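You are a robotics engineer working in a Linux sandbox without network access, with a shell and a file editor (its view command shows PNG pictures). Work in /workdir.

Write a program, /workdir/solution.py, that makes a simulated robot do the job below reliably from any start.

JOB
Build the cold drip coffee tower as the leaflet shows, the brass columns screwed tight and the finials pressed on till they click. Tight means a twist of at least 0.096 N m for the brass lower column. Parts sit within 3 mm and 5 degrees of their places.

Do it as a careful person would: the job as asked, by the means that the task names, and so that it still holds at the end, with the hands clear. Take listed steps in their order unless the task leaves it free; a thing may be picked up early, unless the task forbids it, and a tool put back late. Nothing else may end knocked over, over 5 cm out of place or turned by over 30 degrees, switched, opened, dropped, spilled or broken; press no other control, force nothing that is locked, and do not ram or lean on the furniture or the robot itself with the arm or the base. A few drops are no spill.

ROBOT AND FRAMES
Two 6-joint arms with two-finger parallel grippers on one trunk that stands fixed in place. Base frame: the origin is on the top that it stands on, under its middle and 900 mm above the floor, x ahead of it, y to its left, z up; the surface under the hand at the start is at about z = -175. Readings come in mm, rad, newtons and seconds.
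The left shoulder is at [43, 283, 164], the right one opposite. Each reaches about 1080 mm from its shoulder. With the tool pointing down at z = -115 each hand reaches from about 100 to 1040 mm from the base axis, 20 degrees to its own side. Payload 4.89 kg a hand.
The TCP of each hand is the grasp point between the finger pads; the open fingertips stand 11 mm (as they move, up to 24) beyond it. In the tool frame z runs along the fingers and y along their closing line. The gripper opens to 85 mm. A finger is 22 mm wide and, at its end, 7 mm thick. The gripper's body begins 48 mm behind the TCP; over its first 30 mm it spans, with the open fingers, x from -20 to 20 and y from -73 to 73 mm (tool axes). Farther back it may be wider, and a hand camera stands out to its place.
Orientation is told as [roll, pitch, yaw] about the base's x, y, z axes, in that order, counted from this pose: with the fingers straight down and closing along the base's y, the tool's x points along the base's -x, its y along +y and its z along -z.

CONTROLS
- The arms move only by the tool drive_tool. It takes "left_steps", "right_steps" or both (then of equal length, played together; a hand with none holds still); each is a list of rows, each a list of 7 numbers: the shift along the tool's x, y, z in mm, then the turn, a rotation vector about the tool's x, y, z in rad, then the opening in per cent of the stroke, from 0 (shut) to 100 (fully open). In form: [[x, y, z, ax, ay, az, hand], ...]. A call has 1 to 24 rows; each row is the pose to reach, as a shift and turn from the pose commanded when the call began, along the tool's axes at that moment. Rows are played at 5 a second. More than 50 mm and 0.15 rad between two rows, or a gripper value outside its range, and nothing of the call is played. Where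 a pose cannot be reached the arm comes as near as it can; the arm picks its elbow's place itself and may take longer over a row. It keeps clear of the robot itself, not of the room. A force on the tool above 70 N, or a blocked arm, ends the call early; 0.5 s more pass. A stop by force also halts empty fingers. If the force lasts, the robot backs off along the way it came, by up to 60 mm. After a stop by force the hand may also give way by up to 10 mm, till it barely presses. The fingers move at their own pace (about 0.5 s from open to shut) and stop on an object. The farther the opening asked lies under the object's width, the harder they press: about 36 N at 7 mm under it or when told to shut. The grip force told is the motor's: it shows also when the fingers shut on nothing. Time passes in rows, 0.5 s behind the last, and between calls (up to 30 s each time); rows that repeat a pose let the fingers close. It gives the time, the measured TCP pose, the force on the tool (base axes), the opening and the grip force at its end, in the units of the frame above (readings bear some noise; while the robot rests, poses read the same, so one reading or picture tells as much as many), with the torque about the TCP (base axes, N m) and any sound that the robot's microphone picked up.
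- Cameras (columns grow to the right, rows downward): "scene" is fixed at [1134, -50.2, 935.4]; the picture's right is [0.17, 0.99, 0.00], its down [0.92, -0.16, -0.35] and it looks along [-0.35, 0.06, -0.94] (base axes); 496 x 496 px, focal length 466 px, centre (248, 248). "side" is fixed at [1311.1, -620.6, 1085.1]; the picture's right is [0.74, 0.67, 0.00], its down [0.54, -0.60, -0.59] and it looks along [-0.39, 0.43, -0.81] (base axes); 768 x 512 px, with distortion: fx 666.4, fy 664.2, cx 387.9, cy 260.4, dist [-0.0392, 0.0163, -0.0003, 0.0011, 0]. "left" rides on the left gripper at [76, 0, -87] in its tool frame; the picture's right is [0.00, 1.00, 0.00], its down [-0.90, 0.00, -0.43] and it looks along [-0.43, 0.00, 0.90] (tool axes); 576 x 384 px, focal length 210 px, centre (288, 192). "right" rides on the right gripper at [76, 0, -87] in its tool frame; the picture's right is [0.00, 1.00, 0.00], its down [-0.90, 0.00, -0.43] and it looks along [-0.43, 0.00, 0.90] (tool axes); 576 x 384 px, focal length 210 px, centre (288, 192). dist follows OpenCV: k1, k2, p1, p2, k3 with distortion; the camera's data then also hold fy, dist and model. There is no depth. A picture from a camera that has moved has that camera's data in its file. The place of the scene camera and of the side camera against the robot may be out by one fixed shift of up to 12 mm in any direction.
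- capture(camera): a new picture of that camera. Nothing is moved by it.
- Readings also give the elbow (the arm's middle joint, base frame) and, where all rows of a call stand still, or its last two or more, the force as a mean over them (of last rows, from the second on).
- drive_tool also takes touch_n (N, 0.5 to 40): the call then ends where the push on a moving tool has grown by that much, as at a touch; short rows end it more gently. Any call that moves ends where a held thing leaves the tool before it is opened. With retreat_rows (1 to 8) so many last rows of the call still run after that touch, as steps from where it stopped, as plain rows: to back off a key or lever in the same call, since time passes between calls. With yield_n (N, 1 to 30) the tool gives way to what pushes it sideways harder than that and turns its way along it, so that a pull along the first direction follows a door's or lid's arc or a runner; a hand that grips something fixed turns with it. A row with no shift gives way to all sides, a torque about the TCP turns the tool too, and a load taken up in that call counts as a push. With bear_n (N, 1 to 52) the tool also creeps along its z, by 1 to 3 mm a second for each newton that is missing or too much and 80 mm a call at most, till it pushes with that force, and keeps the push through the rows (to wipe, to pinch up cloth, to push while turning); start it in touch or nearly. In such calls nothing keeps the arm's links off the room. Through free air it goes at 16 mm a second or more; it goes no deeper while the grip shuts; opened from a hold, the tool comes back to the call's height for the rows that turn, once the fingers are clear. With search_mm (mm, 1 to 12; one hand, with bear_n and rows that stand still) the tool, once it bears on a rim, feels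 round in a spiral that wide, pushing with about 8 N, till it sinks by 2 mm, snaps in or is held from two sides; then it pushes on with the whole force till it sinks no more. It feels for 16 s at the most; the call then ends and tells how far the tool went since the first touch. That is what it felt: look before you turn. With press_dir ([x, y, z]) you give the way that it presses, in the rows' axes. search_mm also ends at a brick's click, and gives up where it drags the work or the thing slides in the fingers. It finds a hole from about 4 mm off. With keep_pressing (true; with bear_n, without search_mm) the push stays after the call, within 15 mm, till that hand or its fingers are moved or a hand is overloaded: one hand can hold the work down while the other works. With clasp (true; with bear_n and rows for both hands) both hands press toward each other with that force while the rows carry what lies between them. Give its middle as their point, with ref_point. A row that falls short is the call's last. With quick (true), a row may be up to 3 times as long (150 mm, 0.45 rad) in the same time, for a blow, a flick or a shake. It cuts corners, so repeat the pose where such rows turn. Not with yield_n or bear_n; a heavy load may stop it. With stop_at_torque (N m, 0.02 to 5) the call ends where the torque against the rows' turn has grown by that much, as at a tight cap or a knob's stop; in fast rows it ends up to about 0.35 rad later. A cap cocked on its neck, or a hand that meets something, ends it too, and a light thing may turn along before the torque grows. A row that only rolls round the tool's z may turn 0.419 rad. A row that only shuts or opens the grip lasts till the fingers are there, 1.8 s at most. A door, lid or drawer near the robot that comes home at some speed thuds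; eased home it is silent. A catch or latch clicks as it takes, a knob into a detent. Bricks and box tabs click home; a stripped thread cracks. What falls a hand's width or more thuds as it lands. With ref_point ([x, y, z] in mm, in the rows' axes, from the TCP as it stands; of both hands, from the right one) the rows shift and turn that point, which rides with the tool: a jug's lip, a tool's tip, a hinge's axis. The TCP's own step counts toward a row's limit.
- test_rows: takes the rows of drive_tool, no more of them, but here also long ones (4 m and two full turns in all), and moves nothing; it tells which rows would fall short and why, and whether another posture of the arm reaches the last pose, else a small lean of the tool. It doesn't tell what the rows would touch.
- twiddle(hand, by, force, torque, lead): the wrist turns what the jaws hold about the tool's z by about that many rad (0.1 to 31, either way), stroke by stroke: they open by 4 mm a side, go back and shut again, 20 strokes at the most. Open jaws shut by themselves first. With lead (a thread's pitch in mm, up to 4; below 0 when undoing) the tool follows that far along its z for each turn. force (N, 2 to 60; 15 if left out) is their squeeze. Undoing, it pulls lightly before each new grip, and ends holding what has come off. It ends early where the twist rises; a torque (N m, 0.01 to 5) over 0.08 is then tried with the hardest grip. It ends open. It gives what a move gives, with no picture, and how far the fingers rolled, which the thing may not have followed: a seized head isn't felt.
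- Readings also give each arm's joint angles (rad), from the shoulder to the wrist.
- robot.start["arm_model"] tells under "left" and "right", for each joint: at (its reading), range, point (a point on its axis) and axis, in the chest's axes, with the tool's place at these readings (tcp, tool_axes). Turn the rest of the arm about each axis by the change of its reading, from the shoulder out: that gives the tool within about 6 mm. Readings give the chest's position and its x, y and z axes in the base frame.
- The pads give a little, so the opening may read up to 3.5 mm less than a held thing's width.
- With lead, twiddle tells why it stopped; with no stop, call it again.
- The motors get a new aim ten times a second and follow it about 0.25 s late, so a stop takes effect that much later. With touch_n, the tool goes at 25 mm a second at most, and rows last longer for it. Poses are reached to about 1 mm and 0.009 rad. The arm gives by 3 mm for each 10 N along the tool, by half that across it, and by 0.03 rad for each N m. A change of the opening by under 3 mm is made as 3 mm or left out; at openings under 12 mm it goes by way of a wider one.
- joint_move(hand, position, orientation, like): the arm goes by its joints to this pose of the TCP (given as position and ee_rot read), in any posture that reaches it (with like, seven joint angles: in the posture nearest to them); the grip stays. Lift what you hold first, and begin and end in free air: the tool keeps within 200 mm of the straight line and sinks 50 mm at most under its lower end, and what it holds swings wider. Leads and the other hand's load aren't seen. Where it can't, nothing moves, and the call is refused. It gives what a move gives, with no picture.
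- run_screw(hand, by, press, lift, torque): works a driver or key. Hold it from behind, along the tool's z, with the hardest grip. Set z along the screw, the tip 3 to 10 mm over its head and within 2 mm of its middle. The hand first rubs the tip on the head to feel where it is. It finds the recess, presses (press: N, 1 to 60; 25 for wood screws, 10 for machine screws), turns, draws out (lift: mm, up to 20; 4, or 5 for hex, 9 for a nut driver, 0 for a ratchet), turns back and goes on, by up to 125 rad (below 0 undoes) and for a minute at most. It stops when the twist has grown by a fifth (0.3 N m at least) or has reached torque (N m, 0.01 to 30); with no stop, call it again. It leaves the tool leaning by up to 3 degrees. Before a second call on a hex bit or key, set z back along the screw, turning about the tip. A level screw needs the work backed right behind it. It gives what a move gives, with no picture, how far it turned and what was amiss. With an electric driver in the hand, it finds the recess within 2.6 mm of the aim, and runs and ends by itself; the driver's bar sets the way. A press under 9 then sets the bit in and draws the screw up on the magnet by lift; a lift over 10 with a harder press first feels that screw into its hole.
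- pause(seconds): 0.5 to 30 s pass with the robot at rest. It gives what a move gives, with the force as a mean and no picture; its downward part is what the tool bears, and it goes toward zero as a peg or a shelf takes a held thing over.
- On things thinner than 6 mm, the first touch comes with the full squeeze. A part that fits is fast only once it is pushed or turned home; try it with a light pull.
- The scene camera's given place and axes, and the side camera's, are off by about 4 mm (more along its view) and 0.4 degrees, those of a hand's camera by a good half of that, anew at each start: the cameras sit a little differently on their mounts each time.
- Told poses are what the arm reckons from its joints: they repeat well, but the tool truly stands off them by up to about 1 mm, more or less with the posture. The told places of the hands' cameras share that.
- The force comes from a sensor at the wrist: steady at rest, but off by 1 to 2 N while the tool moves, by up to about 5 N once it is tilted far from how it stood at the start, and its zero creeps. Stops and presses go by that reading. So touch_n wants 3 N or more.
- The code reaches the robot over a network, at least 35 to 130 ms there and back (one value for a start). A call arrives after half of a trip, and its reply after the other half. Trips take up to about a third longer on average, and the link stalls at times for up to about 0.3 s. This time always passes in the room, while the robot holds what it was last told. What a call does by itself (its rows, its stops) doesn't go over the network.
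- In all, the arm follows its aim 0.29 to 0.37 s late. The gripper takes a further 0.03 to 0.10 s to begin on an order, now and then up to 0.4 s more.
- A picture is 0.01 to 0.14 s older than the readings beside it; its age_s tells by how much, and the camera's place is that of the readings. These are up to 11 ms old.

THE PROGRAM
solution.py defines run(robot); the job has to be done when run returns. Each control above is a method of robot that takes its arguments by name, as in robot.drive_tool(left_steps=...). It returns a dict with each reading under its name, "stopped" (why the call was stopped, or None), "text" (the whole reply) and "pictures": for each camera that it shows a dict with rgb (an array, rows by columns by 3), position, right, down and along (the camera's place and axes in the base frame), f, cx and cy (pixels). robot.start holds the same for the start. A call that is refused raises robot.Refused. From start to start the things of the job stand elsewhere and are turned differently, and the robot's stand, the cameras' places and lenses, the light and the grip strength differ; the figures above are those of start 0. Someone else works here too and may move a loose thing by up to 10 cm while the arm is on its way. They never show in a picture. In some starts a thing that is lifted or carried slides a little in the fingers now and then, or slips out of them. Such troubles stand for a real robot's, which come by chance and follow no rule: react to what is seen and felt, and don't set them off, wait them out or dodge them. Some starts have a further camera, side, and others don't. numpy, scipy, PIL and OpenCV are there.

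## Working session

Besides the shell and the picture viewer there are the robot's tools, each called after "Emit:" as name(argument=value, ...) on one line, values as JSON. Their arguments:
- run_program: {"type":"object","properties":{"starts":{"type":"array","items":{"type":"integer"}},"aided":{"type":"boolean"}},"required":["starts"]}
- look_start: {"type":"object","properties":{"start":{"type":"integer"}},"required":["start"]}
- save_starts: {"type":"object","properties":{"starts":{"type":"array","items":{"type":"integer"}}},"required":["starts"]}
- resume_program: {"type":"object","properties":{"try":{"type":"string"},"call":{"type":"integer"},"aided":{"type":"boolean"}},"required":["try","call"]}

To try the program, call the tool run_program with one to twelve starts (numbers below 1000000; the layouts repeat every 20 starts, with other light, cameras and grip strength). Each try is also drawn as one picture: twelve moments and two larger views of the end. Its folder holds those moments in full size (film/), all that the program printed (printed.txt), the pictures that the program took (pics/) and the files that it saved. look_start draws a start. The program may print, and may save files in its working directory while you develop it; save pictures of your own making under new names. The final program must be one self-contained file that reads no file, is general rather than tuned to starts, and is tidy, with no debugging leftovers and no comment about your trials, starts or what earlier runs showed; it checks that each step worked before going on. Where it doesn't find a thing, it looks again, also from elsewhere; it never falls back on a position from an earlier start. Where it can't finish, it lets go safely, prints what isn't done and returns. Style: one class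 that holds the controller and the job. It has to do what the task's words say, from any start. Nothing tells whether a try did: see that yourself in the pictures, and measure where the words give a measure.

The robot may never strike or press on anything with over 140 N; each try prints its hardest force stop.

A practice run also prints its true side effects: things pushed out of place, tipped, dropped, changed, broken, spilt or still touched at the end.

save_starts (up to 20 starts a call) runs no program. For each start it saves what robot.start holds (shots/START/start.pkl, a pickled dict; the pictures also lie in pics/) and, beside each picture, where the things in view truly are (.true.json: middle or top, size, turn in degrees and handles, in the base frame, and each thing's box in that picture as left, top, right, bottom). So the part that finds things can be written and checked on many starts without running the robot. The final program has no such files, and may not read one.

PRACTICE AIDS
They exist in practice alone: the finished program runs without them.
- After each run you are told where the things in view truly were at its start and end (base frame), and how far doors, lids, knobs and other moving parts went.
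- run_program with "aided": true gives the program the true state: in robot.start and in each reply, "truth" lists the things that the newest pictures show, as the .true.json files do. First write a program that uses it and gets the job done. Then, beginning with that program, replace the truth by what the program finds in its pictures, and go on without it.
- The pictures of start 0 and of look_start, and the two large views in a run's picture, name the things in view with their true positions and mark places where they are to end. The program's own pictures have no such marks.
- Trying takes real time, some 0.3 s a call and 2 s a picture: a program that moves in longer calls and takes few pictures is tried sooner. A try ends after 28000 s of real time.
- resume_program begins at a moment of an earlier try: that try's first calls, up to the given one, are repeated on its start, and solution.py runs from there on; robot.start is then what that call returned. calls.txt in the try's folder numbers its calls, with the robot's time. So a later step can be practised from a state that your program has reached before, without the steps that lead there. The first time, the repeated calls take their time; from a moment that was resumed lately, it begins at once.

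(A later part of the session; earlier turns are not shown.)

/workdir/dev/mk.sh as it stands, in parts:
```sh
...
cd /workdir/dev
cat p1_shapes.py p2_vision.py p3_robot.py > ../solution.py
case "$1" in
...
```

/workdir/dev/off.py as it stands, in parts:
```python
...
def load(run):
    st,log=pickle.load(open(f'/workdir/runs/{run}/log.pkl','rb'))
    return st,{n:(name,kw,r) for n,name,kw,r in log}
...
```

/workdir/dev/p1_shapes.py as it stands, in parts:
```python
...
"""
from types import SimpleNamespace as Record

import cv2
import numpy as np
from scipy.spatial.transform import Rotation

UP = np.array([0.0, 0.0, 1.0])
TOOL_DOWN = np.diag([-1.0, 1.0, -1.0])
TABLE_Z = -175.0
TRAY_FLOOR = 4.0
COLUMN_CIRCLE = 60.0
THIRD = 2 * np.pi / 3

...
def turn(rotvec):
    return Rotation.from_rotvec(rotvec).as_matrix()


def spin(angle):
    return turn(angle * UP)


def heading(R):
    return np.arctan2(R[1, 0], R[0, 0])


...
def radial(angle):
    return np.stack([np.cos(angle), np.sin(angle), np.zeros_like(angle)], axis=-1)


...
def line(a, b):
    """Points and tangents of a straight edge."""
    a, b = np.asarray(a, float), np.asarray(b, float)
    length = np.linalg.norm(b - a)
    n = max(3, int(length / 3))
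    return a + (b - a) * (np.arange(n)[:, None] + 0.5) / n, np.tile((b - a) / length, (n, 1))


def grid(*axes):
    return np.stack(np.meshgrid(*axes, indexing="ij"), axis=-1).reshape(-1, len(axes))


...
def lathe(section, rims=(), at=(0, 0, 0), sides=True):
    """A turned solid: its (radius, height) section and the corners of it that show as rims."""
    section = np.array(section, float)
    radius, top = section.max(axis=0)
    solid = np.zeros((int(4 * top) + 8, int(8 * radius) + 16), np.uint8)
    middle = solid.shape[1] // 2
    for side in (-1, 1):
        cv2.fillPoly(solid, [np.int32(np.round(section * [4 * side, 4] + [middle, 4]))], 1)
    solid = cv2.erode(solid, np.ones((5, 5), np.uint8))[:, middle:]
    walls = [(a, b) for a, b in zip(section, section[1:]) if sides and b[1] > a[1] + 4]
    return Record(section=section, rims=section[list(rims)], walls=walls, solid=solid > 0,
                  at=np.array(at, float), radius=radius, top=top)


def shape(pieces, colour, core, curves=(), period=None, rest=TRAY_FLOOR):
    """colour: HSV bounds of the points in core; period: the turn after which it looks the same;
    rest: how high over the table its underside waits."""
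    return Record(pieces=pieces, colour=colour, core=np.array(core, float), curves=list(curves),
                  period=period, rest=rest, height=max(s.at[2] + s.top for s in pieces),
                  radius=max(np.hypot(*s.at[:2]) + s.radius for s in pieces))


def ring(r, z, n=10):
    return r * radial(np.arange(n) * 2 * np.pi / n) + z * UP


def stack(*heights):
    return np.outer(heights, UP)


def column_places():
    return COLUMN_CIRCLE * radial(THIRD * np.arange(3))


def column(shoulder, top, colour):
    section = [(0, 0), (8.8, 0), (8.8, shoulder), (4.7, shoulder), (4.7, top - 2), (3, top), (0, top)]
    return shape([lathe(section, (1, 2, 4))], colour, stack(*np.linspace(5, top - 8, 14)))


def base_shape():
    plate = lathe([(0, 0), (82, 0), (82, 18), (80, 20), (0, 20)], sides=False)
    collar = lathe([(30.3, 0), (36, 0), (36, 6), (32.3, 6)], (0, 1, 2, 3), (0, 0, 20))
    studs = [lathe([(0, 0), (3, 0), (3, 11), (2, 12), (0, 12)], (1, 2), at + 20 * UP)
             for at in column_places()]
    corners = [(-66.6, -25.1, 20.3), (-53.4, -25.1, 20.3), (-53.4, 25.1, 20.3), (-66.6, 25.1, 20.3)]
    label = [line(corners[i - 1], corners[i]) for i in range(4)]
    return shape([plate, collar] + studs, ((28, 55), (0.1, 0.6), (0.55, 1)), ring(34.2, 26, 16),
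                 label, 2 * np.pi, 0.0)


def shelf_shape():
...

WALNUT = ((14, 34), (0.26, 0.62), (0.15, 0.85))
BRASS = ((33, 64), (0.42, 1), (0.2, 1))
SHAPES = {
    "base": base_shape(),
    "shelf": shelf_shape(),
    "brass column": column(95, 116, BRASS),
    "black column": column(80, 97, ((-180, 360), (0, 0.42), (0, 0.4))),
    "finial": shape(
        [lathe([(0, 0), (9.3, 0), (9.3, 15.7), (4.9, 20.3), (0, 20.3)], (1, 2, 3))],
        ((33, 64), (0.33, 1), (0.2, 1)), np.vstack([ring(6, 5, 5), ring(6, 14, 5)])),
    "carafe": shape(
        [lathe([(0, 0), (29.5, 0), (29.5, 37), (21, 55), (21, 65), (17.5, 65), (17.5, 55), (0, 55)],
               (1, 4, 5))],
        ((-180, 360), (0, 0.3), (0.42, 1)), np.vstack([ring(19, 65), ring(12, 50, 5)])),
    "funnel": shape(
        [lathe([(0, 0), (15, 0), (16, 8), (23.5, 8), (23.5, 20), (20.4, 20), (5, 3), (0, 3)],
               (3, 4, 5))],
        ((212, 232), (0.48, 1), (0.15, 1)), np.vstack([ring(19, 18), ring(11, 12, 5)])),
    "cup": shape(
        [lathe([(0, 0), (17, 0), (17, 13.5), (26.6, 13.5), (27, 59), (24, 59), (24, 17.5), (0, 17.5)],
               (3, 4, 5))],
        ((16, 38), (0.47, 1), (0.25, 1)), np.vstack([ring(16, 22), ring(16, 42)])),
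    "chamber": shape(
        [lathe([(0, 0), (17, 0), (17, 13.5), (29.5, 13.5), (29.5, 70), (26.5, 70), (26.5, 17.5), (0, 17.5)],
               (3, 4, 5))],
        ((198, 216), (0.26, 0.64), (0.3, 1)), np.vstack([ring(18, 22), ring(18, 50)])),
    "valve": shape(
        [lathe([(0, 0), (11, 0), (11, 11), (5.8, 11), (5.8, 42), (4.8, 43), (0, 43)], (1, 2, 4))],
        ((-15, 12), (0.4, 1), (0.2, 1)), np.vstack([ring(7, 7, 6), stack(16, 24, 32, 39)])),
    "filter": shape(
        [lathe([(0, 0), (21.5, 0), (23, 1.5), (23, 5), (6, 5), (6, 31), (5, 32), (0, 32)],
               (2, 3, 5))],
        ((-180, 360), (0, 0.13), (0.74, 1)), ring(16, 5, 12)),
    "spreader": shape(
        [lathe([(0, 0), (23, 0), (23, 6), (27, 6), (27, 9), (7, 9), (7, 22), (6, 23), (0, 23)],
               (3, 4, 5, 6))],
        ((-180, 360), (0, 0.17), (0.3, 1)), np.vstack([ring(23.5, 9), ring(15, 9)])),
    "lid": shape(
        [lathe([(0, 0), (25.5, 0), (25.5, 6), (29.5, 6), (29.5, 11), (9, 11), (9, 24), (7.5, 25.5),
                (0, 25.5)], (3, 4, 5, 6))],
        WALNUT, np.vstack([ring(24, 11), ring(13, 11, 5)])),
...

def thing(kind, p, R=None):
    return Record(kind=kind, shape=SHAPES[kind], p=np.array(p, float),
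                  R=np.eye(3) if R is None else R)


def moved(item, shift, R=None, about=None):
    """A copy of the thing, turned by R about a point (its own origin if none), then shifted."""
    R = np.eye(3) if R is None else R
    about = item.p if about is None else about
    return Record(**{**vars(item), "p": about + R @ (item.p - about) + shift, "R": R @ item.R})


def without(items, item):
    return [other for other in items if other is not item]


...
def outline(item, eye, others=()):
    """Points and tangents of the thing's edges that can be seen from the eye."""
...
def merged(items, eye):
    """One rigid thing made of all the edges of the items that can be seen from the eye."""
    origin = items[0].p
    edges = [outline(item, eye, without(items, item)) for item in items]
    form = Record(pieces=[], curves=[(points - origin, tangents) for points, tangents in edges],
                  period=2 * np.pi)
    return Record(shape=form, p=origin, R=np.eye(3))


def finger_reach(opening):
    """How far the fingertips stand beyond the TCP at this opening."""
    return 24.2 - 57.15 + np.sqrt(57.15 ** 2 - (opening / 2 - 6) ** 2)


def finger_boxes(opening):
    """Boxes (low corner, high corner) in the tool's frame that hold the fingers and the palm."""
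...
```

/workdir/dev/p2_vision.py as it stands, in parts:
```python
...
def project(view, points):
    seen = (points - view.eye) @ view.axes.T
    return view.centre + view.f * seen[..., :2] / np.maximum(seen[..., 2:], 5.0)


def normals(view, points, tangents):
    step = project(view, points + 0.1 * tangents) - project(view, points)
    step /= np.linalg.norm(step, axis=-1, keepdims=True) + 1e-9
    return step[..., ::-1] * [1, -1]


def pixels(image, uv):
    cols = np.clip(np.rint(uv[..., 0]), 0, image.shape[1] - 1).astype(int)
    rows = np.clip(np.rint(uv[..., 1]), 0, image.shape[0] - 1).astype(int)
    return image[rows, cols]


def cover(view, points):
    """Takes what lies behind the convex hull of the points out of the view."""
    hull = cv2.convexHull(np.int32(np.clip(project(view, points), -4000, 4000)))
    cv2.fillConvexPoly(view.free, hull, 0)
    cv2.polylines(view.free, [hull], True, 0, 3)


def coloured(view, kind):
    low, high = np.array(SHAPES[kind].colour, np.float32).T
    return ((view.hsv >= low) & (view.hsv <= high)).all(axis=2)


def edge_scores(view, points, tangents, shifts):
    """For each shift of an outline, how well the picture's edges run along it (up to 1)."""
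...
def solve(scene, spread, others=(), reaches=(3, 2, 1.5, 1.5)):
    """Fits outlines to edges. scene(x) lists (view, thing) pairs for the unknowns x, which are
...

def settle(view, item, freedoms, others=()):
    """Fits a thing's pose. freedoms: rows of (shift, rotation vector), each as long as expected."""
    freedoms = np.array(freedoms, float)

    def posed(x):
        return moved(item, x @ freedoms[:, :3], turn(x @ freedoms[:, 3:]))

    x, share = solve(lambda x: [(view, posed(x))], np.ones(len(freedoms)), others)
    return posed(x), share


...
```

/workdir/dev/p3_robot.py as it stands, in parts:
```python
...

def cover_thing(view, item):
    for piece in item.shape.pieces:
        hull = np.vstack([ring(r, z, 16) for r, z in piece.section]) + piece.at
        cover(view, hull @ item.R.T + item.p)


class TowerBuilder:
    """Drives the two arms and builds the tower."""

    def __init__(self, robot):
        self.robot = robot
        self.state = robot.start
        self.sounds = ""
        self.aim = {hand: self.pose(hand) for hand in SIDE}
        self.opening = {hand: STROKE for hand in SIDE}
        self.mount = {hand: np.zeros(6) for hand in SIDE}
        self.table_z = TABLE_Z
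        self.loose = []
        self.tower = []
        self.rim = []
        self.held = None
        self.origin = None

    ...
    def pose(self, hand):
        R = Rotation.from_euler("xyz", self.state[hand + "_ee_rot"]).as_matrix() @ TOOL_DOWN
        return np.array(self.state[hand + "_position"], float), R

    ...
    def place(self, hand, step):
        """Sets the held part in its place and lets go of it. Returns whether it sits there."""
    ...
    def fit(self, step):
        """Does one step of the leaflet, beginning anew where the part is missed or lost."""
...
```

```bash
cd /workdir; for f in runs/010_*/printed.txt; do grep -A12 -E "^place (shelf|carafe)" $f | awk -v f=$f '/^place/{k=$2} /touch/{ split($0,a,"[][]"); split(a[2],b," "); if (b[3]>1.5) {print f,k,$0; p=1} } /press/{print}' ; done | cut -c1-200 | head -30; awk '/--- step 6/,/--- step 7/' runs/010_start3/printed.txt | cut -c1-180
```

```text
runs/010_start3/printed.txt shelf   touch True [ 0.4 -0.7 19. ] [-0.6, 0.0, -0.2]
runs/010_start3/printed.txt shelf   touch True [ 0.6 -0.5 17.7] [-0.3, -0.1, -0.4]
     press [0. 0. 0.] [0. 0. 0.] [0.    0.002 0.782] [-0.3, -0.1, -0.4] 
     press [ 0.  -0.2 -0.5] [ 0.   0.  -2.5] [-0.002 -0.003  0.784] [-1.5, -0.2, 2.9] 
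     press [ 0.  -0.1 -2.3] [ 0.   0.2 -5. ] [0.002 0.004 0.784] [-2.8, -1.8, 4.8] 
     press [ 0.1  0.4 -6.9] [ 0.   0.3 -7.5] [0.002 0.012 0.785] [-1.5, -2.6, 0.6] 
     press [-0.4  0.1 -9. ] [ -0.1  -0.1 -10. ] [-0.002  0.002  0.78 ] [-0.7, -1.4, -0.2] 
runs/010_start9/printed.txt carafe   touch True [0.4 0.9 2.4] [0.0, -0.1, 0.8]
     press [0. 0. 0.] [0. 0. 0.] [ 0.     0.003 -0.085] [0.0, -0.1, 0.8] 
     press [ 0.1  0.  -0.1] [ 0.   0.  -2.5] [ 0.     0.003 -0.085] [-0.9, 0.8, 4.7] 
     press [ 0.4  0.2 -0.2] [-0.1  0.  -5. ] [ 0.     0.003 -0.085] [-2.6, 2.5, 10.3] 
     press [ 0.4  0.3 -0.3] [-0.5 -0.2 -7.5] [ 0.     0.002 -0.084] [-2.0, 3.3, 14.1] 
runs/010_start9/printed.txt shelf   touch True [ 0.8  0.6 16.8] [0.6, -0.3, 0.5]
     press [0. 0. 0.] [0. 0. 0.] [0.005 0.002 0.377] [0.6, -0.3, 0.5] 
     press [ 0.2 -0.1  0.2] [ 0.   0.  -2.5] [ 0.002 -0.002  0.377] [0.5, -0.2, 3.9] 
     press [ 0.1  0.5 -2.1] [-0.2  0.1 -5. ] [0.005 0.004 0.377] [0.9, 0.0, 5.2] 
     press [-0.2 -0.4 -4.1] [-0.3 -0.4 -7.5] [0.007 0.002 0.377] [1.5, 0.1, 5.1] 
     press [-0.2 -0.3 -9.6] [ -0.1   0.  -10. ] [ 0.009 -0.004  0.377] [0.8, -0.1, -0.2] 
--- step 6 call 115 t 415.5 real 623 cpu 12
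      pic #118
pick shelf [ 666.9  203.6 -157.9] 0.86 yaw 0.43 clear 51.1
  width 23.9
      pic #122
  held [  0.1 -27.4  22.7] was [ -0.4 -28.   22.7] tilt [-0.8  0.2  0.1] 0.82 px 1.62
place shelf None 23.9 yaw 0.78 clear 70.3
      pic #125
  held [ -0.  -27.5  23.2] was [  0.1 -27.4  22.7] tilt [0.2 0.3 0.1] 0.76 px 0.44
  tower [-0.4 -0.2  0. ] -0.0 0.88
  part brass column [ 600.9  -91.  -153.9] [0.  0.1] -0.008 0.9
  part brass column [ 700.7 -118.4 -153.9] [-0.1  0.1] -0.005 0.98
  part brass column [ 672.7  -20.3 -153.9] [-2. -2.] -0.003 0.0
  touch True [ 0.4 -0.7 19. ] [-0.6, 0.0, -0.2]
place shelf None 23.9 yaw 0.78 clear 70.3
      pic #130
  held [ -0.1 -27.6  23.1] was [  0.1 -27.4  22.7] tilt [ 0.2 -1.2  0.1] 0.86 px 0.65
  tower [ 0.1 -0.   0. ] 0.002 0.88
  part brass column [ 601.   -91.2 -153.9] [-0.1 -0.1] -0.006 0.96
  part brass column [ 700.8 -118.4 -153.9] [-0.1  0. ] -0.003 0.97
  part brass column [ 672.7  -20.3 -153.9] [-2. -2.] -0.002 0.0
  touch True [ 0.6 -0.5 17.7] [-0.3, -0.1, -0.4]
     press [0. 0. 0.] [0. 0. 0.] [0.    0.002 0.782] [-0.3, -0.1, -0.4] 
     press [ 0.  -0.2 -0.5] [ 0.   0.  -2.5] [-0.002 -0.003  0.784] [-1.5, -0.2, 2.9] 
     press [ 0.  -0.1 -2.3] [ 0.   0.2 -5. ] [0.002 0.004 0.784] [-2.8, -1.8, 4.8] 
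     press [ 0.1  0.4 -6.9] [ 0.   0.3 -7.5] [0.002 0.012 0.785] [-1.5, -2.6, 0.6] 
     press [-0.4  0.1 -9. ] [ -0.1  -0.1 -10. ] [-0.002  0.002  0.78 ] [-0.7, -1.4, -0.2] 
     press [  0.   -0.2 -11.9] [  0.3  -0.2 -12.5] [0.    0.    0.782] [-3.8, -0.1, 1.2] 
     press [ -0.1   0.  -13.1] [  0.3   0.  -15. ] [0.    0.003 0.78 ] [-4.4, -1.5, 1.6] 
     press [  0.    0.1 -14.2] [  0.4   0.  -17.5] [0.    0.003 0.782] [-5.4, -0.1, 6.8] 
     press [  0.2   0.  -15.7] [  0.4  -0.1 -20. ] [0.002 0.004 0.782] [-5.0, 2.1, 7.8] 
     press [  0.3   0.1 -18.3] [  0.2  -0.1 -22.5] [-0.002  0.001  0.782] [-3.1, 1.8, 7.3] 
  open 34.0
      pic #147
  tower [-0.4  0.2  0. ] 0.0 0.72
  part shelf [658.4 -75.5 -58.9] [-0.   0.3] -0.79 0.72
--- step 7 call 147 t 457.5 real 701 cpu 13
```

```bash
cd /workdir/dev; python3 - <<'EOF'
s=open('p1_shapes.py').read()

s=s.replace('''from types import SimpleNamespace as Record

import cv2
import numpy as np
from scipy.spatial.transform import Rotation
''','''from functools import lru_cache
from types import SimpleNamespace as Record

import cv2
import numpy as np
from scipy.spatial.distance import cdist
from scipy.spatial.transform import Rotation
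''')
s=s.replace('''TRAY_FLOOR = 4.0
''','''TRAY_FLOOR = 4.0
TRAY_SIZE = np.array([303.0, 264.0, 13.4])
''')
s=s.replace('''def heading(R):
    return np.arctan2(R[1, 0], R[0, 0])
''','''def unit(vector):
    return vector / (np.linalg.norm(vector) + 1e-9)


def bearing(vector):
    return np.arctan2(vector[1], vector[0])


def heading(R):
    return bearing(R[:, 0])


def tilt(R):
    return np.arccos(np.clip(R[2, 2], -1, 1))


def leaning(azimuth, angle):
    """The turn that leans the upright by the angle toward the azimuth."""
    return spin(azimuth) @ turn([0, angle, 0])


def at_height(p, z):
    return np.array([p[0], p[1], z])


def level_distance(a, b):
    return np.hypot(a[0] - b[0], a[1] - b[1])
''')
s=s.replace('''def grid(*axes):
    return np.stack(np.meshgrid(*axes, indexing="ij"), axis=-1).reshape(-1, len(axes))
''','''def ring(r, z, n=10):
    return r * radial(np.arange(n) * 2 * np.pi / n) + z * UP


def stack(*heights):
    return np.outer(heights, UP)


def rectangle(length, width, z, corner=0.0):
    """The four sides of a level rectangle, each cut short at its corners."""
    x, y = length / 2, width / 2
    return [edge for s in (-1, 1) for edge in (line((s * x, corner - y, z), (s * x, y - corner, z)),
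                                               line((corner - x, s * y, z), (x - corner, s * y, z)))]


def grid(*axes):
    return np.stack(np.meshgrid(*axes, indexing="ij"), axis=-1).reshape(-1, len(axes))


def span(reach, step):
    return step * np.arange(-round(reach / step), round(reach / step) + 1)
''')
a=s.index('    walls = [(a, b)'); b=s.index('def column_places')
s=s[:a]+'''    walls = [(a, b) for a, b in zip(section, section[1:]) if sides and b[1] > a[1] + 4]
    levels = [level for a, b in zip(section, section[1:])
              for level in np.linspace(a, b, int(np.linalg.norm(b - a) / 5) + 2)[1:]]
    return Record(section=section, rims=section[list(rims)], walls=walls, solid=solid > 0,
                  skin=np.vstack([ring(r, z, 8 + int(r)) for r, z in levels]) + at,
                  at=np.array(at, float), radius=radius, top=top)


def resting_tilts(piece):
    """The tilts at which a turned solid can lie on a flat top, and the one at which it tips over."""
    rows, radii = np.nonzero(piece.solid)
    r, z = (piece.section - [0, np.average(rows, weights=radii + 0.5) / 4 - 1]).T
    tilts = np.radians(np.arange(181))
    lift = (np.outer(np.sin(tilts), r) - np.outer(np.cos(tilts), z)).max(axis=1)
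    lowest = [k for k in range(181) if lift[k] == lift[max(k - 8, 0):k + 9].min()]
    return tilts[lowest], tilts[np.argmax(np.diff(lift) < 0)]


def shape(pieces, colour, core, curves=(), period=None, rest=TRAY_FLOOR, clear=False):
    """colour: HSV bounds of the points in core; period: the turn after which it looks the same;
    rest: how high over the table its underside waits; clear: what lies behind it shows through."""
    body = pieces[0]
    widest = body.section[body.section[:, 0] > body.radius - 0.5, 1]
    tilts, tipping = resting_tilts(body)
    return Record(pieces=pieces, colour=colour, core=np.array(core, float), curves=list(curves),
                  period=period, rest=rest, clear=clear, tilts=[0.0] if period else tilts,
                  tipping=tipping, waist=widest.mean(), skin=np.vstack([s.skin for s in pieces]),
                  height=max(s.at[2] + s.top for s in pieces),
                  radius=max(np.hypot(*s.at[:2]) + s.radius for s in pieces))


'''+s[b:]
s=s.replace('''    corners = [(-66.6, -25.1, 20.3), (-53.4, -25.1, 20.3), (-53.4, 25.1, 20.3), (-66.6, 25.1, 20.3)]
    label = [line(corners[i - 1], corners[i]) for i in range(4)]
''','''    label = [(points - [60, 0, 0], tangents) for points, tangents in rectangle(13.2, 50.2, 20.3)]
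''')
a=s.index('WALNUT = '); b=s.index('def thing(')
s=s[:a]+'''WALNUT = ((14, 34), (0.26, 0.62), (0.15, 0.85))
BRASS = ((33, 64), (0.42, 1), (0.2, 1))
SHAPES = {
    "base": base_shape(),
    "shelf": shelf_shape(),
    "tray": Record(pieces=[], period=np.pi, curves=[edge for d in (-3, 3) for edge in
                                                    rectangle(*TRAY_SIZE + [d, d, 0], 18)]),
    "brass column": column(95, 116, BRASS),
    "black column": column(80, 97, ((-180, 360), (0, 0.42), (0, 0.55))),
    "finial": shape(
        [lathe([(0, 0), (9.3, 0), (9.3, 15.7), (4.9, 20.3), (0, 20.3)], (1, 2, 3))],
        ((33, 64), (0.33, 1), (0.2, 1)), np.vstack([ring(6, 5, 5), ring(6, 14, 5)])),
    "carafe": shape(
        [lathe([(0, 0), (29.5, 0), (29.5, 37), (21, 55), (21, 65), (17.5, 65), (17.5, 55), (0, 55)],
               (1, 4, 5))],
        ((-180, 360), (0, 0.3), (0.42, 1)), np.vstack([ring(19, 65), ring(12, 50, 5)]), clear=True),
    "funnel": shape(
        [lathe([(0, 0), (15, 0), (16, 8), (23.5, 8), (23.5, 20), (20.4, 20), (5, 3), (0, 3)],
               (1, 3, 4, 5))],
        ((212, 232), (0.48, 1), (0.15, 1)), np.vstack([ring(19, 18), ring(11, 12, 5)])),
    "cup": shape(
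        [lathe([(0, 0), (17, 0), (17, 13.5), (26.6, 13.5), (27, 59), (24, 59), (24, 17.5), (0, 17.5)],
               (1, 3, 4, 5))],
        ((16, 38), (0.47, 1), (0.25, 1)), np.vstack([ring(16, 22), ring(16, 42)]), clear=True),
    "chamber": shape(
        [lathe([(0, 0), (17, 0), (17, 13.5), (29.5, 13.5), (29.5, 70), (26.5, 70), (26.5, 17.5),
                (0, 17.5)], (1, 3, 4, 5))],
        ((198, 216), (0.26, 0.64), (0.3, 1)), np.vstack([ring(18, 22), ring(18, 50)]), clear=True),
    "valve": shape(
        [lathe([(0, 0), (11, 0), (11, 11), (5.8, 11), (5.8, 42), (4.8, 43), (0, 43)], (1, 2, 4))],
        ((-15, 12), (0.4, 1), (0.2, 1)), np.vstack([ring(7, 7, 6), stack(16, 24, 32, 39)])),
    "filter": shape(
        [lathe([(0, 0), (21.5, 0), (23, 1.5), (23, 5), (6, 5), (6, 31), (5, 32), (0, 32)],
               (2, 3, 5))],
        ((-180, 360), (0, 0.13), (0.74, 1)), ring(16, 5, 12)),
    "spreader": shape(
        [lathe([(0, 0), (23, 0), (23, 6), (27, 6), (27, 9), (7, 9), (7, 22), (6, 23), (0, 23)],
               (1, 3, 4, 5, 6))],
        ((-180, 360), (0, 0.17), (0.3, 1)), np.vstack([ring(23.5, 9), ring(15, 9)])),
    "lid": shape(
        [lathe([(0, 0), (25.5, 0), (25.5, 6), (29.5, 6), (29.5, 11), (9, 11), (9, 24), (7.5, 25.5),
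                (0, 25.5)], (1, 3, 4, 5, 6))],
        WALNUT, np.vstack([ring(24, 11), ring(13, 11, 5)])),
}
TRAY_COLOURS = {"right": ((62, 0.12, 0.3), (140, 0.55, 1)), "left": ((150, 0.03, 0.25), (260, 0.3, 0.9))}


'''+s[b:]
s=s.replace('''def without(items, item):
''','''def skin_of(item):
    return item.p + item.shape.skin @ item.R.T


def top_of(item):
    return skin_of(item)[:, 2].max()


def bottom_of(item):
    return skin_of(item)[:, 2].min()


def middle_of(item):
    return item.p + item.shape.height / 2 * item.R[:, 2]


def resting(kind, R, place):
    """A thing in the attitude R, its middle over the place and its lowest point level with it."""
    item = thing(kind, np.zeros(3), R)
    return moved(item, place - at_height(middle_of(item), bottom_of(item)))


def without(items, item):
''')
a=s.index('def finger_reach')
s=s[:a]+'''# ---------------------------------------------------------------- the hand and its room

SIDE = {"left": 1, "right": -1}
OTHER = {"left": "right", "right": "left"}
STROKE = 85.0
SHOULDER = np.array([50.0, 283.0, 164.0])
LENS = np.array([75.7, 0.0, -87.4])
LENS_AXES = np.array([[0, 1, 0], [-0.90264, 0, -0.43039], [-0.43039, 0, 0.90264]])
LENS_BOX = ((54, -22, -110), (100, 22, -66))


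def tool_down(yaw, pitch=0.0):
    return leaning(yaw, pitch) @ TOOL_DOWN


def yaw_of(R):
    return heading(R @ TOOL_DOWN)


'''+s[a:]+'''

@lru_cache
def gripper_balls(opening):
    """Balls (x, y, z, radius) in the tool's frame that make up the gripper and its camera."""
    balls = [grid([0], [0], np.arange(-110, -240, -20), [42])]
    for low, high in np.concatenate([finger_boxes(opening), [LENS_BOX]]):
        box = grid(*[np.linspace(a, b, int((b - a) / 5) + 2) for a, b in zip(low, high)], [0])
        balls.append(box[((box[:, :3] == low) | (box[:, :3] == high)).any(axis=1)])
    return np.vstack(balls)


def wrist_joints(hand, p, R):
    """The middles of the wrist's three joints, from the tool's end on, and the shoulder."""
    shoulder, last = SHOULDER * [1, SIDE[hand], 1], p - 242 * R[:, 2]
    across = unit(np.cross(UP, last - shoulder))
    middle = last + 100 * unit(np.cross(across, R[:, 2]))
    return last, middle, middle + 127 * SIDE[hand] * across, shoulder


def within_reach(hand, p, R):
    _, middle, _, shoulder = wrist_joints(hand, p, R)
    return np.linalg.norm(middle - shoulder) < 795 and abs(yaw_of(R)) < 2.2


def hand_balls(hand, p, R, opening):
    """Balls (x, y, z, radius) that make up the gripper and the wrist at a pose."""
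    balls = gripper_balls(opening).copy()
    balls[:, :3] = balls[:, :3] @ R.T + p
    last, middle, first, _ = wrist_joints(hand, p, R)
    wrist = np.vstack([np.linspace(last, middle, 3), np.linspace(middle, first, 4)])
    return np.vstack([balls, np.column_stack([wrist, np.full(len(wrist), 58.0)])])


def posts_of(items):
    """Upright posts (x, y, radius, top) that hold the things."""
    posts = [np.zeros((0, 4))]
    for item in items:
        if tilt(item.R) > 0.1:
            posts.append(np.insert(skin_of(item), 2, 1.0, axis=1))
            continue
        for piece in item.shape.pieces:
            r, z = piece.section[piece.section[:, 0] > 0].T
            posts.append(np.insert(item.p + (piece.at + stack(*z)) @ item.R.T, 2, r, axis=1))
    return np.vstack(posts)


def clearance(balls, posts, enough=12.0):
    """The least gap between balls and posts, up to enough. A gap in height counts fourfold."""
    lowest = balls[:, 2] - balls[:, 3]
    aside = cdist(balls[::25, :2], posts[:, :2]).min(axis=0) - posts[:, 2]
    posts = posts[(posts[:, 3] > lowest.min() - enough / 4) & (aside < enough + 200)]
    low = lowest < posts[:, 3].max(initial=-np.inf) + enough / 4
    aside = cdist(balls[low, :2], posts[:, :2]) - posts[:, 2] - balls[low, 3:]
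    return np.maximum(aside, 4 * (lowest[low, None] - posts[:, 3])).min(initial=enough)
'''
open('p1_shapes.py','w').write(s)
EOF
python3 - <<'EOF'
exec(open('/workdir/dev/p1_shapes.py').read())
for k,f in SHAPES.items():
    if k!='tray': print(k,np.degrees(f.tilts).round(),np.degrees(f.tipping).round(),round(f.waist,1),len(f.skin))
print(len(gripper_balls(30.0)))
EOF
```

```text
base [0.] 83.0 9.0 2481
shelf [0.] 84.0 4.0 1139
brass column [ 0. 90.] 10.0 47.5 427
black column [ 0. 90.] 12.0 40.0 379
finial [  0.  90. 133. 180.] 45.0 7.8 132
carafe [  0.  90. 180.] 48.0 18.5 815
funnel [  0.  90. 180.] 85.0 14.0 407
cup [  0.  55.  89. 180.] 38.0 36.2 958
chamber [  0.  47.  90. 180.] 32.0 41.8 1211
valve [  0.  99. 180.] 36.0 5.5 242
filter [  0. 123. 180.] 76.0 3.2 359
spreader [  0. 147. 180.] 96.0 7.5 432
lid [  0. 147. 180.] 87.0 8.5 522
3947
```

```bash
cd /workdir/dev; python3 - <<'EOF'
s=open('p1_shapes.py').read()
a=s.index('def clearance')
s=s[:a]+'''def clearance(balls, posts, enough=12.0):
    """The least gap between balls and posts, up to enough. A gap in height counts fourfold."""
    gap, lowest = enough, balls[:, 2] - balls[:, 3]
    for band in np.array_split(posts[np.argsort(posts[:, 3])], 8):
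        low = lowest < band[:, 3].max(initial=-np.inf) + enough / 4
        aside = cdist(balls[low, :2], band[:, :2]) - band[:, 2] - balls[low, 3:]
        gap = np.maximum(aside, 4 * (lowest[low, None] - band[:, 3])).min(initial=gap)
    return gap
'''
s=s.replace('''    "tray": Record(pieces=[], period=np.pi, curves=[edge for d in (-3, 3) for edge in
                                                    rectangle(*TRAY_SIZE + [d, d, 0], 18)]),
''','''    "tray": edges_only([edge for d in (-3, 3) for edge in rectangle(*TRAY_SIZE + [d, d, 0], 18)]),
''')
s=s.replace('''def column_places():''','''def edges_only(curves):
    return Record(pieces=[], curves=curves, period=2 * np.pi, height=0.0)


def column_places():''')
s=s.replace('''    form = Record(pieces=[], curves=[(points - origin, tangents) for points, tangents in edges],
                  period=2 * np.pi)
''','''    form = edges_only([(points - origin, tangents) for points, tangents in edges])
''')
open('p1_shapes.py','w').write(s)

s=open('p2_vision.py').read()
s=s.replace('''def normals(view, points, tangents):''','''def on_level(view, uv, z):
    """Where the rays of pixels meet the level z."""
    rays = np.column_stack([(uv - view.centre) / view.f, np.ones(len(uv))]) @ view.axes
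    return view.eye + rays * (z - view.eye[2]) / rays[:, 2:]


def normals(view, points, tangents):''')
s=s.replace('''def coloured(view, kind):
    low, high = np.array(SHAPES[kind].colour, np.float32).T
''','''def cover_thing(view, item):
    for piece in item.shape.pieces:
        cover(view, item.p + piece.skin @ item.R.T)


def rub_out(view, item):
    """Takes a known thing out of the view, but for a flat top on which something may lie."""
    if not item.shape.period:
        return cover_thing(view, item)
    for u, v in np.int32(np.clip(np.rint(project(view, outline(item, view.eye)[0])), -9, 4000)):
        cv2.circle(view.free, (u, v), 2, 0, -1)


def in_sight(view, item, others=()):
    """The share of the thing's outline that lies open in the view."""
    points = outline(item, view.eye, others)[0]
    return pixels(view.free, project(view, points)).sum() / max(len(outline(item, view.eye)[0]), 1)


def coloured(view, bounds):
    low, high = np.array(bounds, np.float32).T
''')
a=s.index('def settle(')
s=s[:a]+'''def settle(views, item, freedoms, others=()):
    """Fits a thing's pose. freedoms: rows of (shift, rotation vector), each as long as expected."""
    freedoms = np.array(freedoms, float)

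    def posed(x):
        return moved(item, x @ freedoms[:, :3], turn(x @ freedoms[:, 3:]), middle_of(item))

    x, share = solve(lambda x: [(view, posed(x)) for view in views], np.ones(len(freedoms)), others)
    return posed(x), share


def apart(view, item, other):
    """By how many pixels the outlines of two poses of a thing lie apart in the view."""
    points, tangents = outline(item, view.eye)
    steps = project(view, (points - item.p) @ item.R @ other.R.T + other.p) - project(view, points)
    across = np.abs((steps * normals(view, points, tangents)).sum(axis=1))
    return np.percentile(across * pixels(view.free, project(view, points)), 90)


STILL = np.zeros((1, 3))
ON_LEVEL = np.diag([3, 3, 0, 0, 0, 0.05])[[0, 1, 5]]
ANY_WAY = np.diag([3, 3, 3, 0.1, 0.1, 0.1])


def level_shifts(reach, step):
    return grid(span(reach, step), span(reach, step), [0.0])


def best_shift(views, item, shifts, turns=STILL, others=()):
    """The thing at that shift and turn where its outline meets most edges, and its score."""
    best, best_score = item, -1.0
    for rotvec in turns:
        turned = moved(item, 0, turn(rotvec), middle_of(item))
        scores = np.mean([edge_scores(view, *outline(turned, view.eye, others), shifts)
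                          for view in views], axis=0)
        if scores.max() > best_score:
            best, best_score = moved(turned, shifts[scores.argmax()]), scores.max()
    return best, best_score


def near(view, item, reach, others=()):
    """Roughly where the view shows a thing that is within reach of its last place."""
    turns = stack(*span(0.07, 0.035)) if item.shape.period else STILL
    return best_shift([view], item, level_shifts(reach, 1.0), turns, others)[0]


def follow(view, item, reach, others=()):
    """Fits a thing near its last place. Returns it and the share of its outline that was met."""
    return settle([view], near(view, item, reach, others), ON_LEVEL, others)


def sight(view, item):
    """Fits a standing thing as one view shows it, however far off the camera's told place is."""
    ray = unit(item.p - view.eye)
    fits = [settle([view], near(view, moved(item, depth * ray), 10), [*ON_LEVEL, (*4 * ray, 0, 0, 0)])
            for depth in (-9, -3, 3, 9)]
    return max(fits, key=lambda fit: fit[1])[0]


def colour_share(view, item, shifts, mask):
    uv = project(view, item.shape.core @ item.R.T + item.p + shifts[:, None])
    free = pixels(view.free, uv)
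    return (pixels(mask, uv) * free).sum(axis=1) / np.maximum(free.sum(axis=1), 0.6 * uv.shape[1])


def rated(views, item, others=(), freedoms=ON_LEVEL):
    """The thing fitted where it is, with the trust that the pictures give it (0 to 1)."""
    item, share = settle(views, item, freedoms, others)
    colour = np.mean([colour_share(view, item, STILL, coloured(view, item.shape.colour)) for view in views])
    score = best_shift(views, item, STILL, others=others)[1]
    item.trust = (1.0 if item.shape.clear else min(1.0, colour / 0.7)) * np.sqrt(share * max(score, 0.0))
    return item


def attitudes(kind, angle, z):
    """A thing resting at this tilt on the level z, turned to all sides."""
    turns = int(np.clip(0.55 * SHAPES[kind].height, 20, 64)) if np.sin(angle) > 0.01 else 1
    return [resting(kind, leaning(2 * np.pi * k / turns, angle), z * UP) for k in range(turns)]


def detect(view, poses, centre, reach, most, by_colour=True):
    """The likeliest places, best first, within reach of the centre, of a thing in one of the poses."""
    form = poses[0].shape
    mask = coloured(view, form.colour) | (not by_colour)
    tile, hits = grid(np.arange(-24, 24, 2.0), np.arange(-24, 24, 2.0), [0.0]), [np.zeros((1, 5))]
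    for k, pose in enumerate(poses):
        for middle in at_height(centre, 0) + level_shifts(reach, 48.0):
            item = moved(pose, middle)
            colour = colour_share(view, item, tile, mask)
            shifts, colour = tile[colour > 0.55], colour[colour > 0.55]
            if len(shifts):
                points, tangents = outline(item, view.eye)
                if form.period:
                    round_part = np.linalg.norm((points - item.p)[:, :2], axis=1) < 41.5
                    points, tangents = points[round_part], tangents[round_part]
                scores = edge_scores(view, points, tangents, shifts) * np.minimum(1, colour / 0.8)
                hits.append(np.column_stack([scores, np.full(len(scores), k), middle + shifts])[scores > 0.2])
    hits, found = np.vstack(hits), []
    while len(found) < most and hits[:, 0].any():
        _, k, *place = hits[hits[:, 0].argmax()]
        hits[np.linalg.norm(hits[:, 2:] - place, axis=1) < form.radius + 4, 0] = 0
        turns = stack(*np.arange(0, form.period, 0.04)) if form.period else STILL
        item = best_shift([view], moved(poses[int(k)], place), level_shifts(2, 1.0), turns)[0]
        found.append(rated([view], item))
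    return sorted(found, key=lambda item: -item.trust)


def standing(view, kind, table_z, most):
    """The likeliest places in the view of things of a kind that wait on the table."""
    poses = attitudes(kind, 0.0, table_z + SHAPES[kind].rest)
    return detect(view, poses, view.eye + [50, 0, 0], 240, most)


def refine(views, item, others):
    """Fits a thing that is only roughly known, in place and attitude, to several views."""
    wide, close = grid(span(16, 2), span(16, 2), span(24, 2)), grid(*[span(3, 1.5)] * 3)
    item = best_shift(views, item, wide, others=others)[0]
    for axis in np.vstack([np.eye(3), np.eye(3) / 2]):
        item = best_shift(views, item, close, np.outer(span(0.24, 0.08), axis), others)[0]
    return rated(views, item, others, ANY_WAY)


def find_tray(view, bounds, table_z):
    """The tray of this colour, or None."""
    mask = np.uint8(coloured(view, bounds)) * view.free
    blobs, _ = cv2.findContours(mask, cv2.RETR_EXTERNAL, cv2.CHAIN_APPROX_NONE)
    if not blobs:
        return None
    border = on_level(view, max(blobs, key=cv2.contourArea)[:, 0], table_z + TRAY_SIZE[2])
    tray = thing("tray", [*cv2.minAreaRect(np.float32(border[:, :2]))[0], table_z])
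    tray = best_shift([view], tray, level_shifts(33, 3), stack(*span(0.4, 0.02)))[0]
    tray, score = best_shift([view], tray, level_shifts(3, 0.5), stack(*span(0.02, 0.004)))
    return tray if score > 0.5 else None
'''
open('p2_vision.py','w').write(s)
EOF
```

```text
(no output)
```

```bash
cd /workdir; grep -h "^  twiddle" runs/010_*/printed.txt | awk '{printf "%s(%s) ", $2, $NF; if ($3!="None") printf "| "}'; echo; python3 - <<'EOF'
import pickle,numpy as np
for s,pts in ((0,[(20,72),(200,42),(330,20)]),):
    pic=pickle.load(open(f'shots/{s}/start.pkl','rb'))['pictures']['scene']
    A=np.array([pic[k] for k in('right','down','along')]);e=np.array(pic['position'])
    def bp(u,v,z):
        r=np.array([(u-pic['cx'])/pic['f'],(v-pic['cy'])/pic['f'],1])@A; return (e+r*(z-e[2])/r[2]).round()
    print([bp(u,v,0) for u,v in pts]); print('front edge',[bp(u,v,-175) for u,v in ((10,370),(250,328),(480,285))]); print('leaflet',bp(245,172,-175),bp(340,156,-175),bp(226,118,-175)); print('bin',bp(18,170,-110),bp(18,265,-110))
st,log=pickle.load(open('runs/010_start3/log.pkl','rb'))
for n,name,kw,r in log:
    if name=='twiddle' and n<42: print(r['text'])
EOF
```

```text
17.977(-0.2) 0.663(-0.2) | 18.151(-1.4) 0.489(-1.6) | 17.977(-0.2) 0.663(-0.4) | 18.151(-0.6) 0.506(-1.1) | 18.151(0.1) 0.506(0.0) | 17.977(1.0) 0.506(0.9) | 18.151(-0.5) 0.506(-0.1) | 17.977(-0.6) 0.681(-0.8) | 17.977(0.7) 0.681(0.3) | 17.802(-0.3) 0.663(-0.8) | 17.977(-0.4) 0.663(-0.9) | 17.977(-0.3) 0.663(-0.7) | 17.977(-0.4) 0.524(-0.1) | 18.151(-0.6) 0.349(-0.9) | 17.977(-0.1) 0.681(-0.4) | 18.151(-0.2) 0.506(-0.1) | 17.977(0.8) 0.663(0.9) | 18.151(-0.5) 0.506(-1.0) | 17.977(0.4) 0.681(-0.1) | 18.151(-0.2) 0.506(-0.7) | 17.977(0.5) 0.681(0.4) | 17.977(-0.6) 0.663(-0.8) | 18.151(0.4) 0.489(0.2) | 17.977(0.3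) 0.663(0.3) | 17.977(-1.3) 0.663(-1.4) | 17.977(-0.8) 0.663(-1.2) | 18.151(-0.9) 0.489(-1.3) | 18.151(-1.5) 0.489(-1.9) | 17.977(-0.6) 0.663(-0.7) | 18.151(-1.2) 0.489(-1.6) | 
[array([ 230., -471.,    0.]), array([212., -15.,   0.]), array([197., 331.,   0.])]
front edge [array([ 928., -574., -175.]), array([ 927.,   -9., -175.]), array([ 919.,  569., -175.])]
leaflet [ 507.   50. -175.] [ 502.  316. -175.] [ 326.   27. -175.]
bin [ 439. -526. -110.] [ 698. -526. -110.]
t: 124.5
left_position: [659.8, 428.6, 119.9]
left_ee_rot: [0.0, -0.002, 0.003]
left_wrist_force: [0.1, -0.4, -0.1]
left_mean force: [-0.03, -0.38, -0.05]
left_ft_torque: [0.06, 0.02, 0.0]
left_gripper_width: 85.1
left_gripper_force: 0.0
left_joint angles: [-0.239, 0.354, 0.0, 1.754, 2.112, 1.571, -0.236]
left_elbow: [205.1, 447.9, 563.2]
right_position: [601.2, -91.8, -69.3]
right_ee_rot: [0.002, 0.001, -2.265]
right_wrist_force: [0.5, -0.3, -0.1]
right_mean force: [0.42, -0.43, 0.05]
right_ft_torque: [0.04, 0.08, 0.01]
right_gripper_width: 27.6
right_gripper_force: 0.0
right_joint angles: [0.332, 0.719, 0.0, 1.77, 2.491, 1.571, 2.597]
right_elbow: [321.8, -322.0, 484.1]
chest position: [-0.0, -0.1, 163.9]
chest axes: [[1.0, 0.0, 0.0], [0.0, 1.0, 0.0], [0.0, 0.0, 1.0]]
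fingers rolled: 17.977
strokes: 7
t: 145.3
left_position: [659.8, 428.6, 119.9]
left_ee_rot: [0.0, -0.002, 0.003]
left_wrist_force: [-0.2, -0.4, -0.1]
left_mean force: [-0.06, -0.37, -0.01]
left_ft_torque: [0.06, -0.02, -0.01]
left_gripper_width: 85.1
left_gripper_force: 0.0
left_joint angles: [-0.239, 0.354, 0.0, 1.754, 2.112, 1.571, -0.236]
left_elbow: [205.1, 447.9, 563.2]
right_position: [601.0, -92.4, -69.0]
right_ee_rot: [-0.002, -0.009, 1.143]
right_wrist_force: [0.2, -0.2, 0.1]
right_mean force: [0.38, -0.27, -0.12]
right_ft_torque: [0.04, 0.02, 0.01]
right_gripper_width: 27.6
right_gripper_force: 0.2
right_joint angles: [0.328, 0.716, 0.0, 1.777, 2.501, 1.566, -0.815]
right_elbow: [322.0, -323.0, 485.2]
chest position: [-0.0, -0.1, 163.9]
chest axes: [[1.0, 0.0, 0.0], [0.0, 1.0, 0.0], [0.0, 0.0, 1.0]]
fingers rolled: 0.524
strokes: 2
stopped: the twist at the wrist rose to the torque asked for
```

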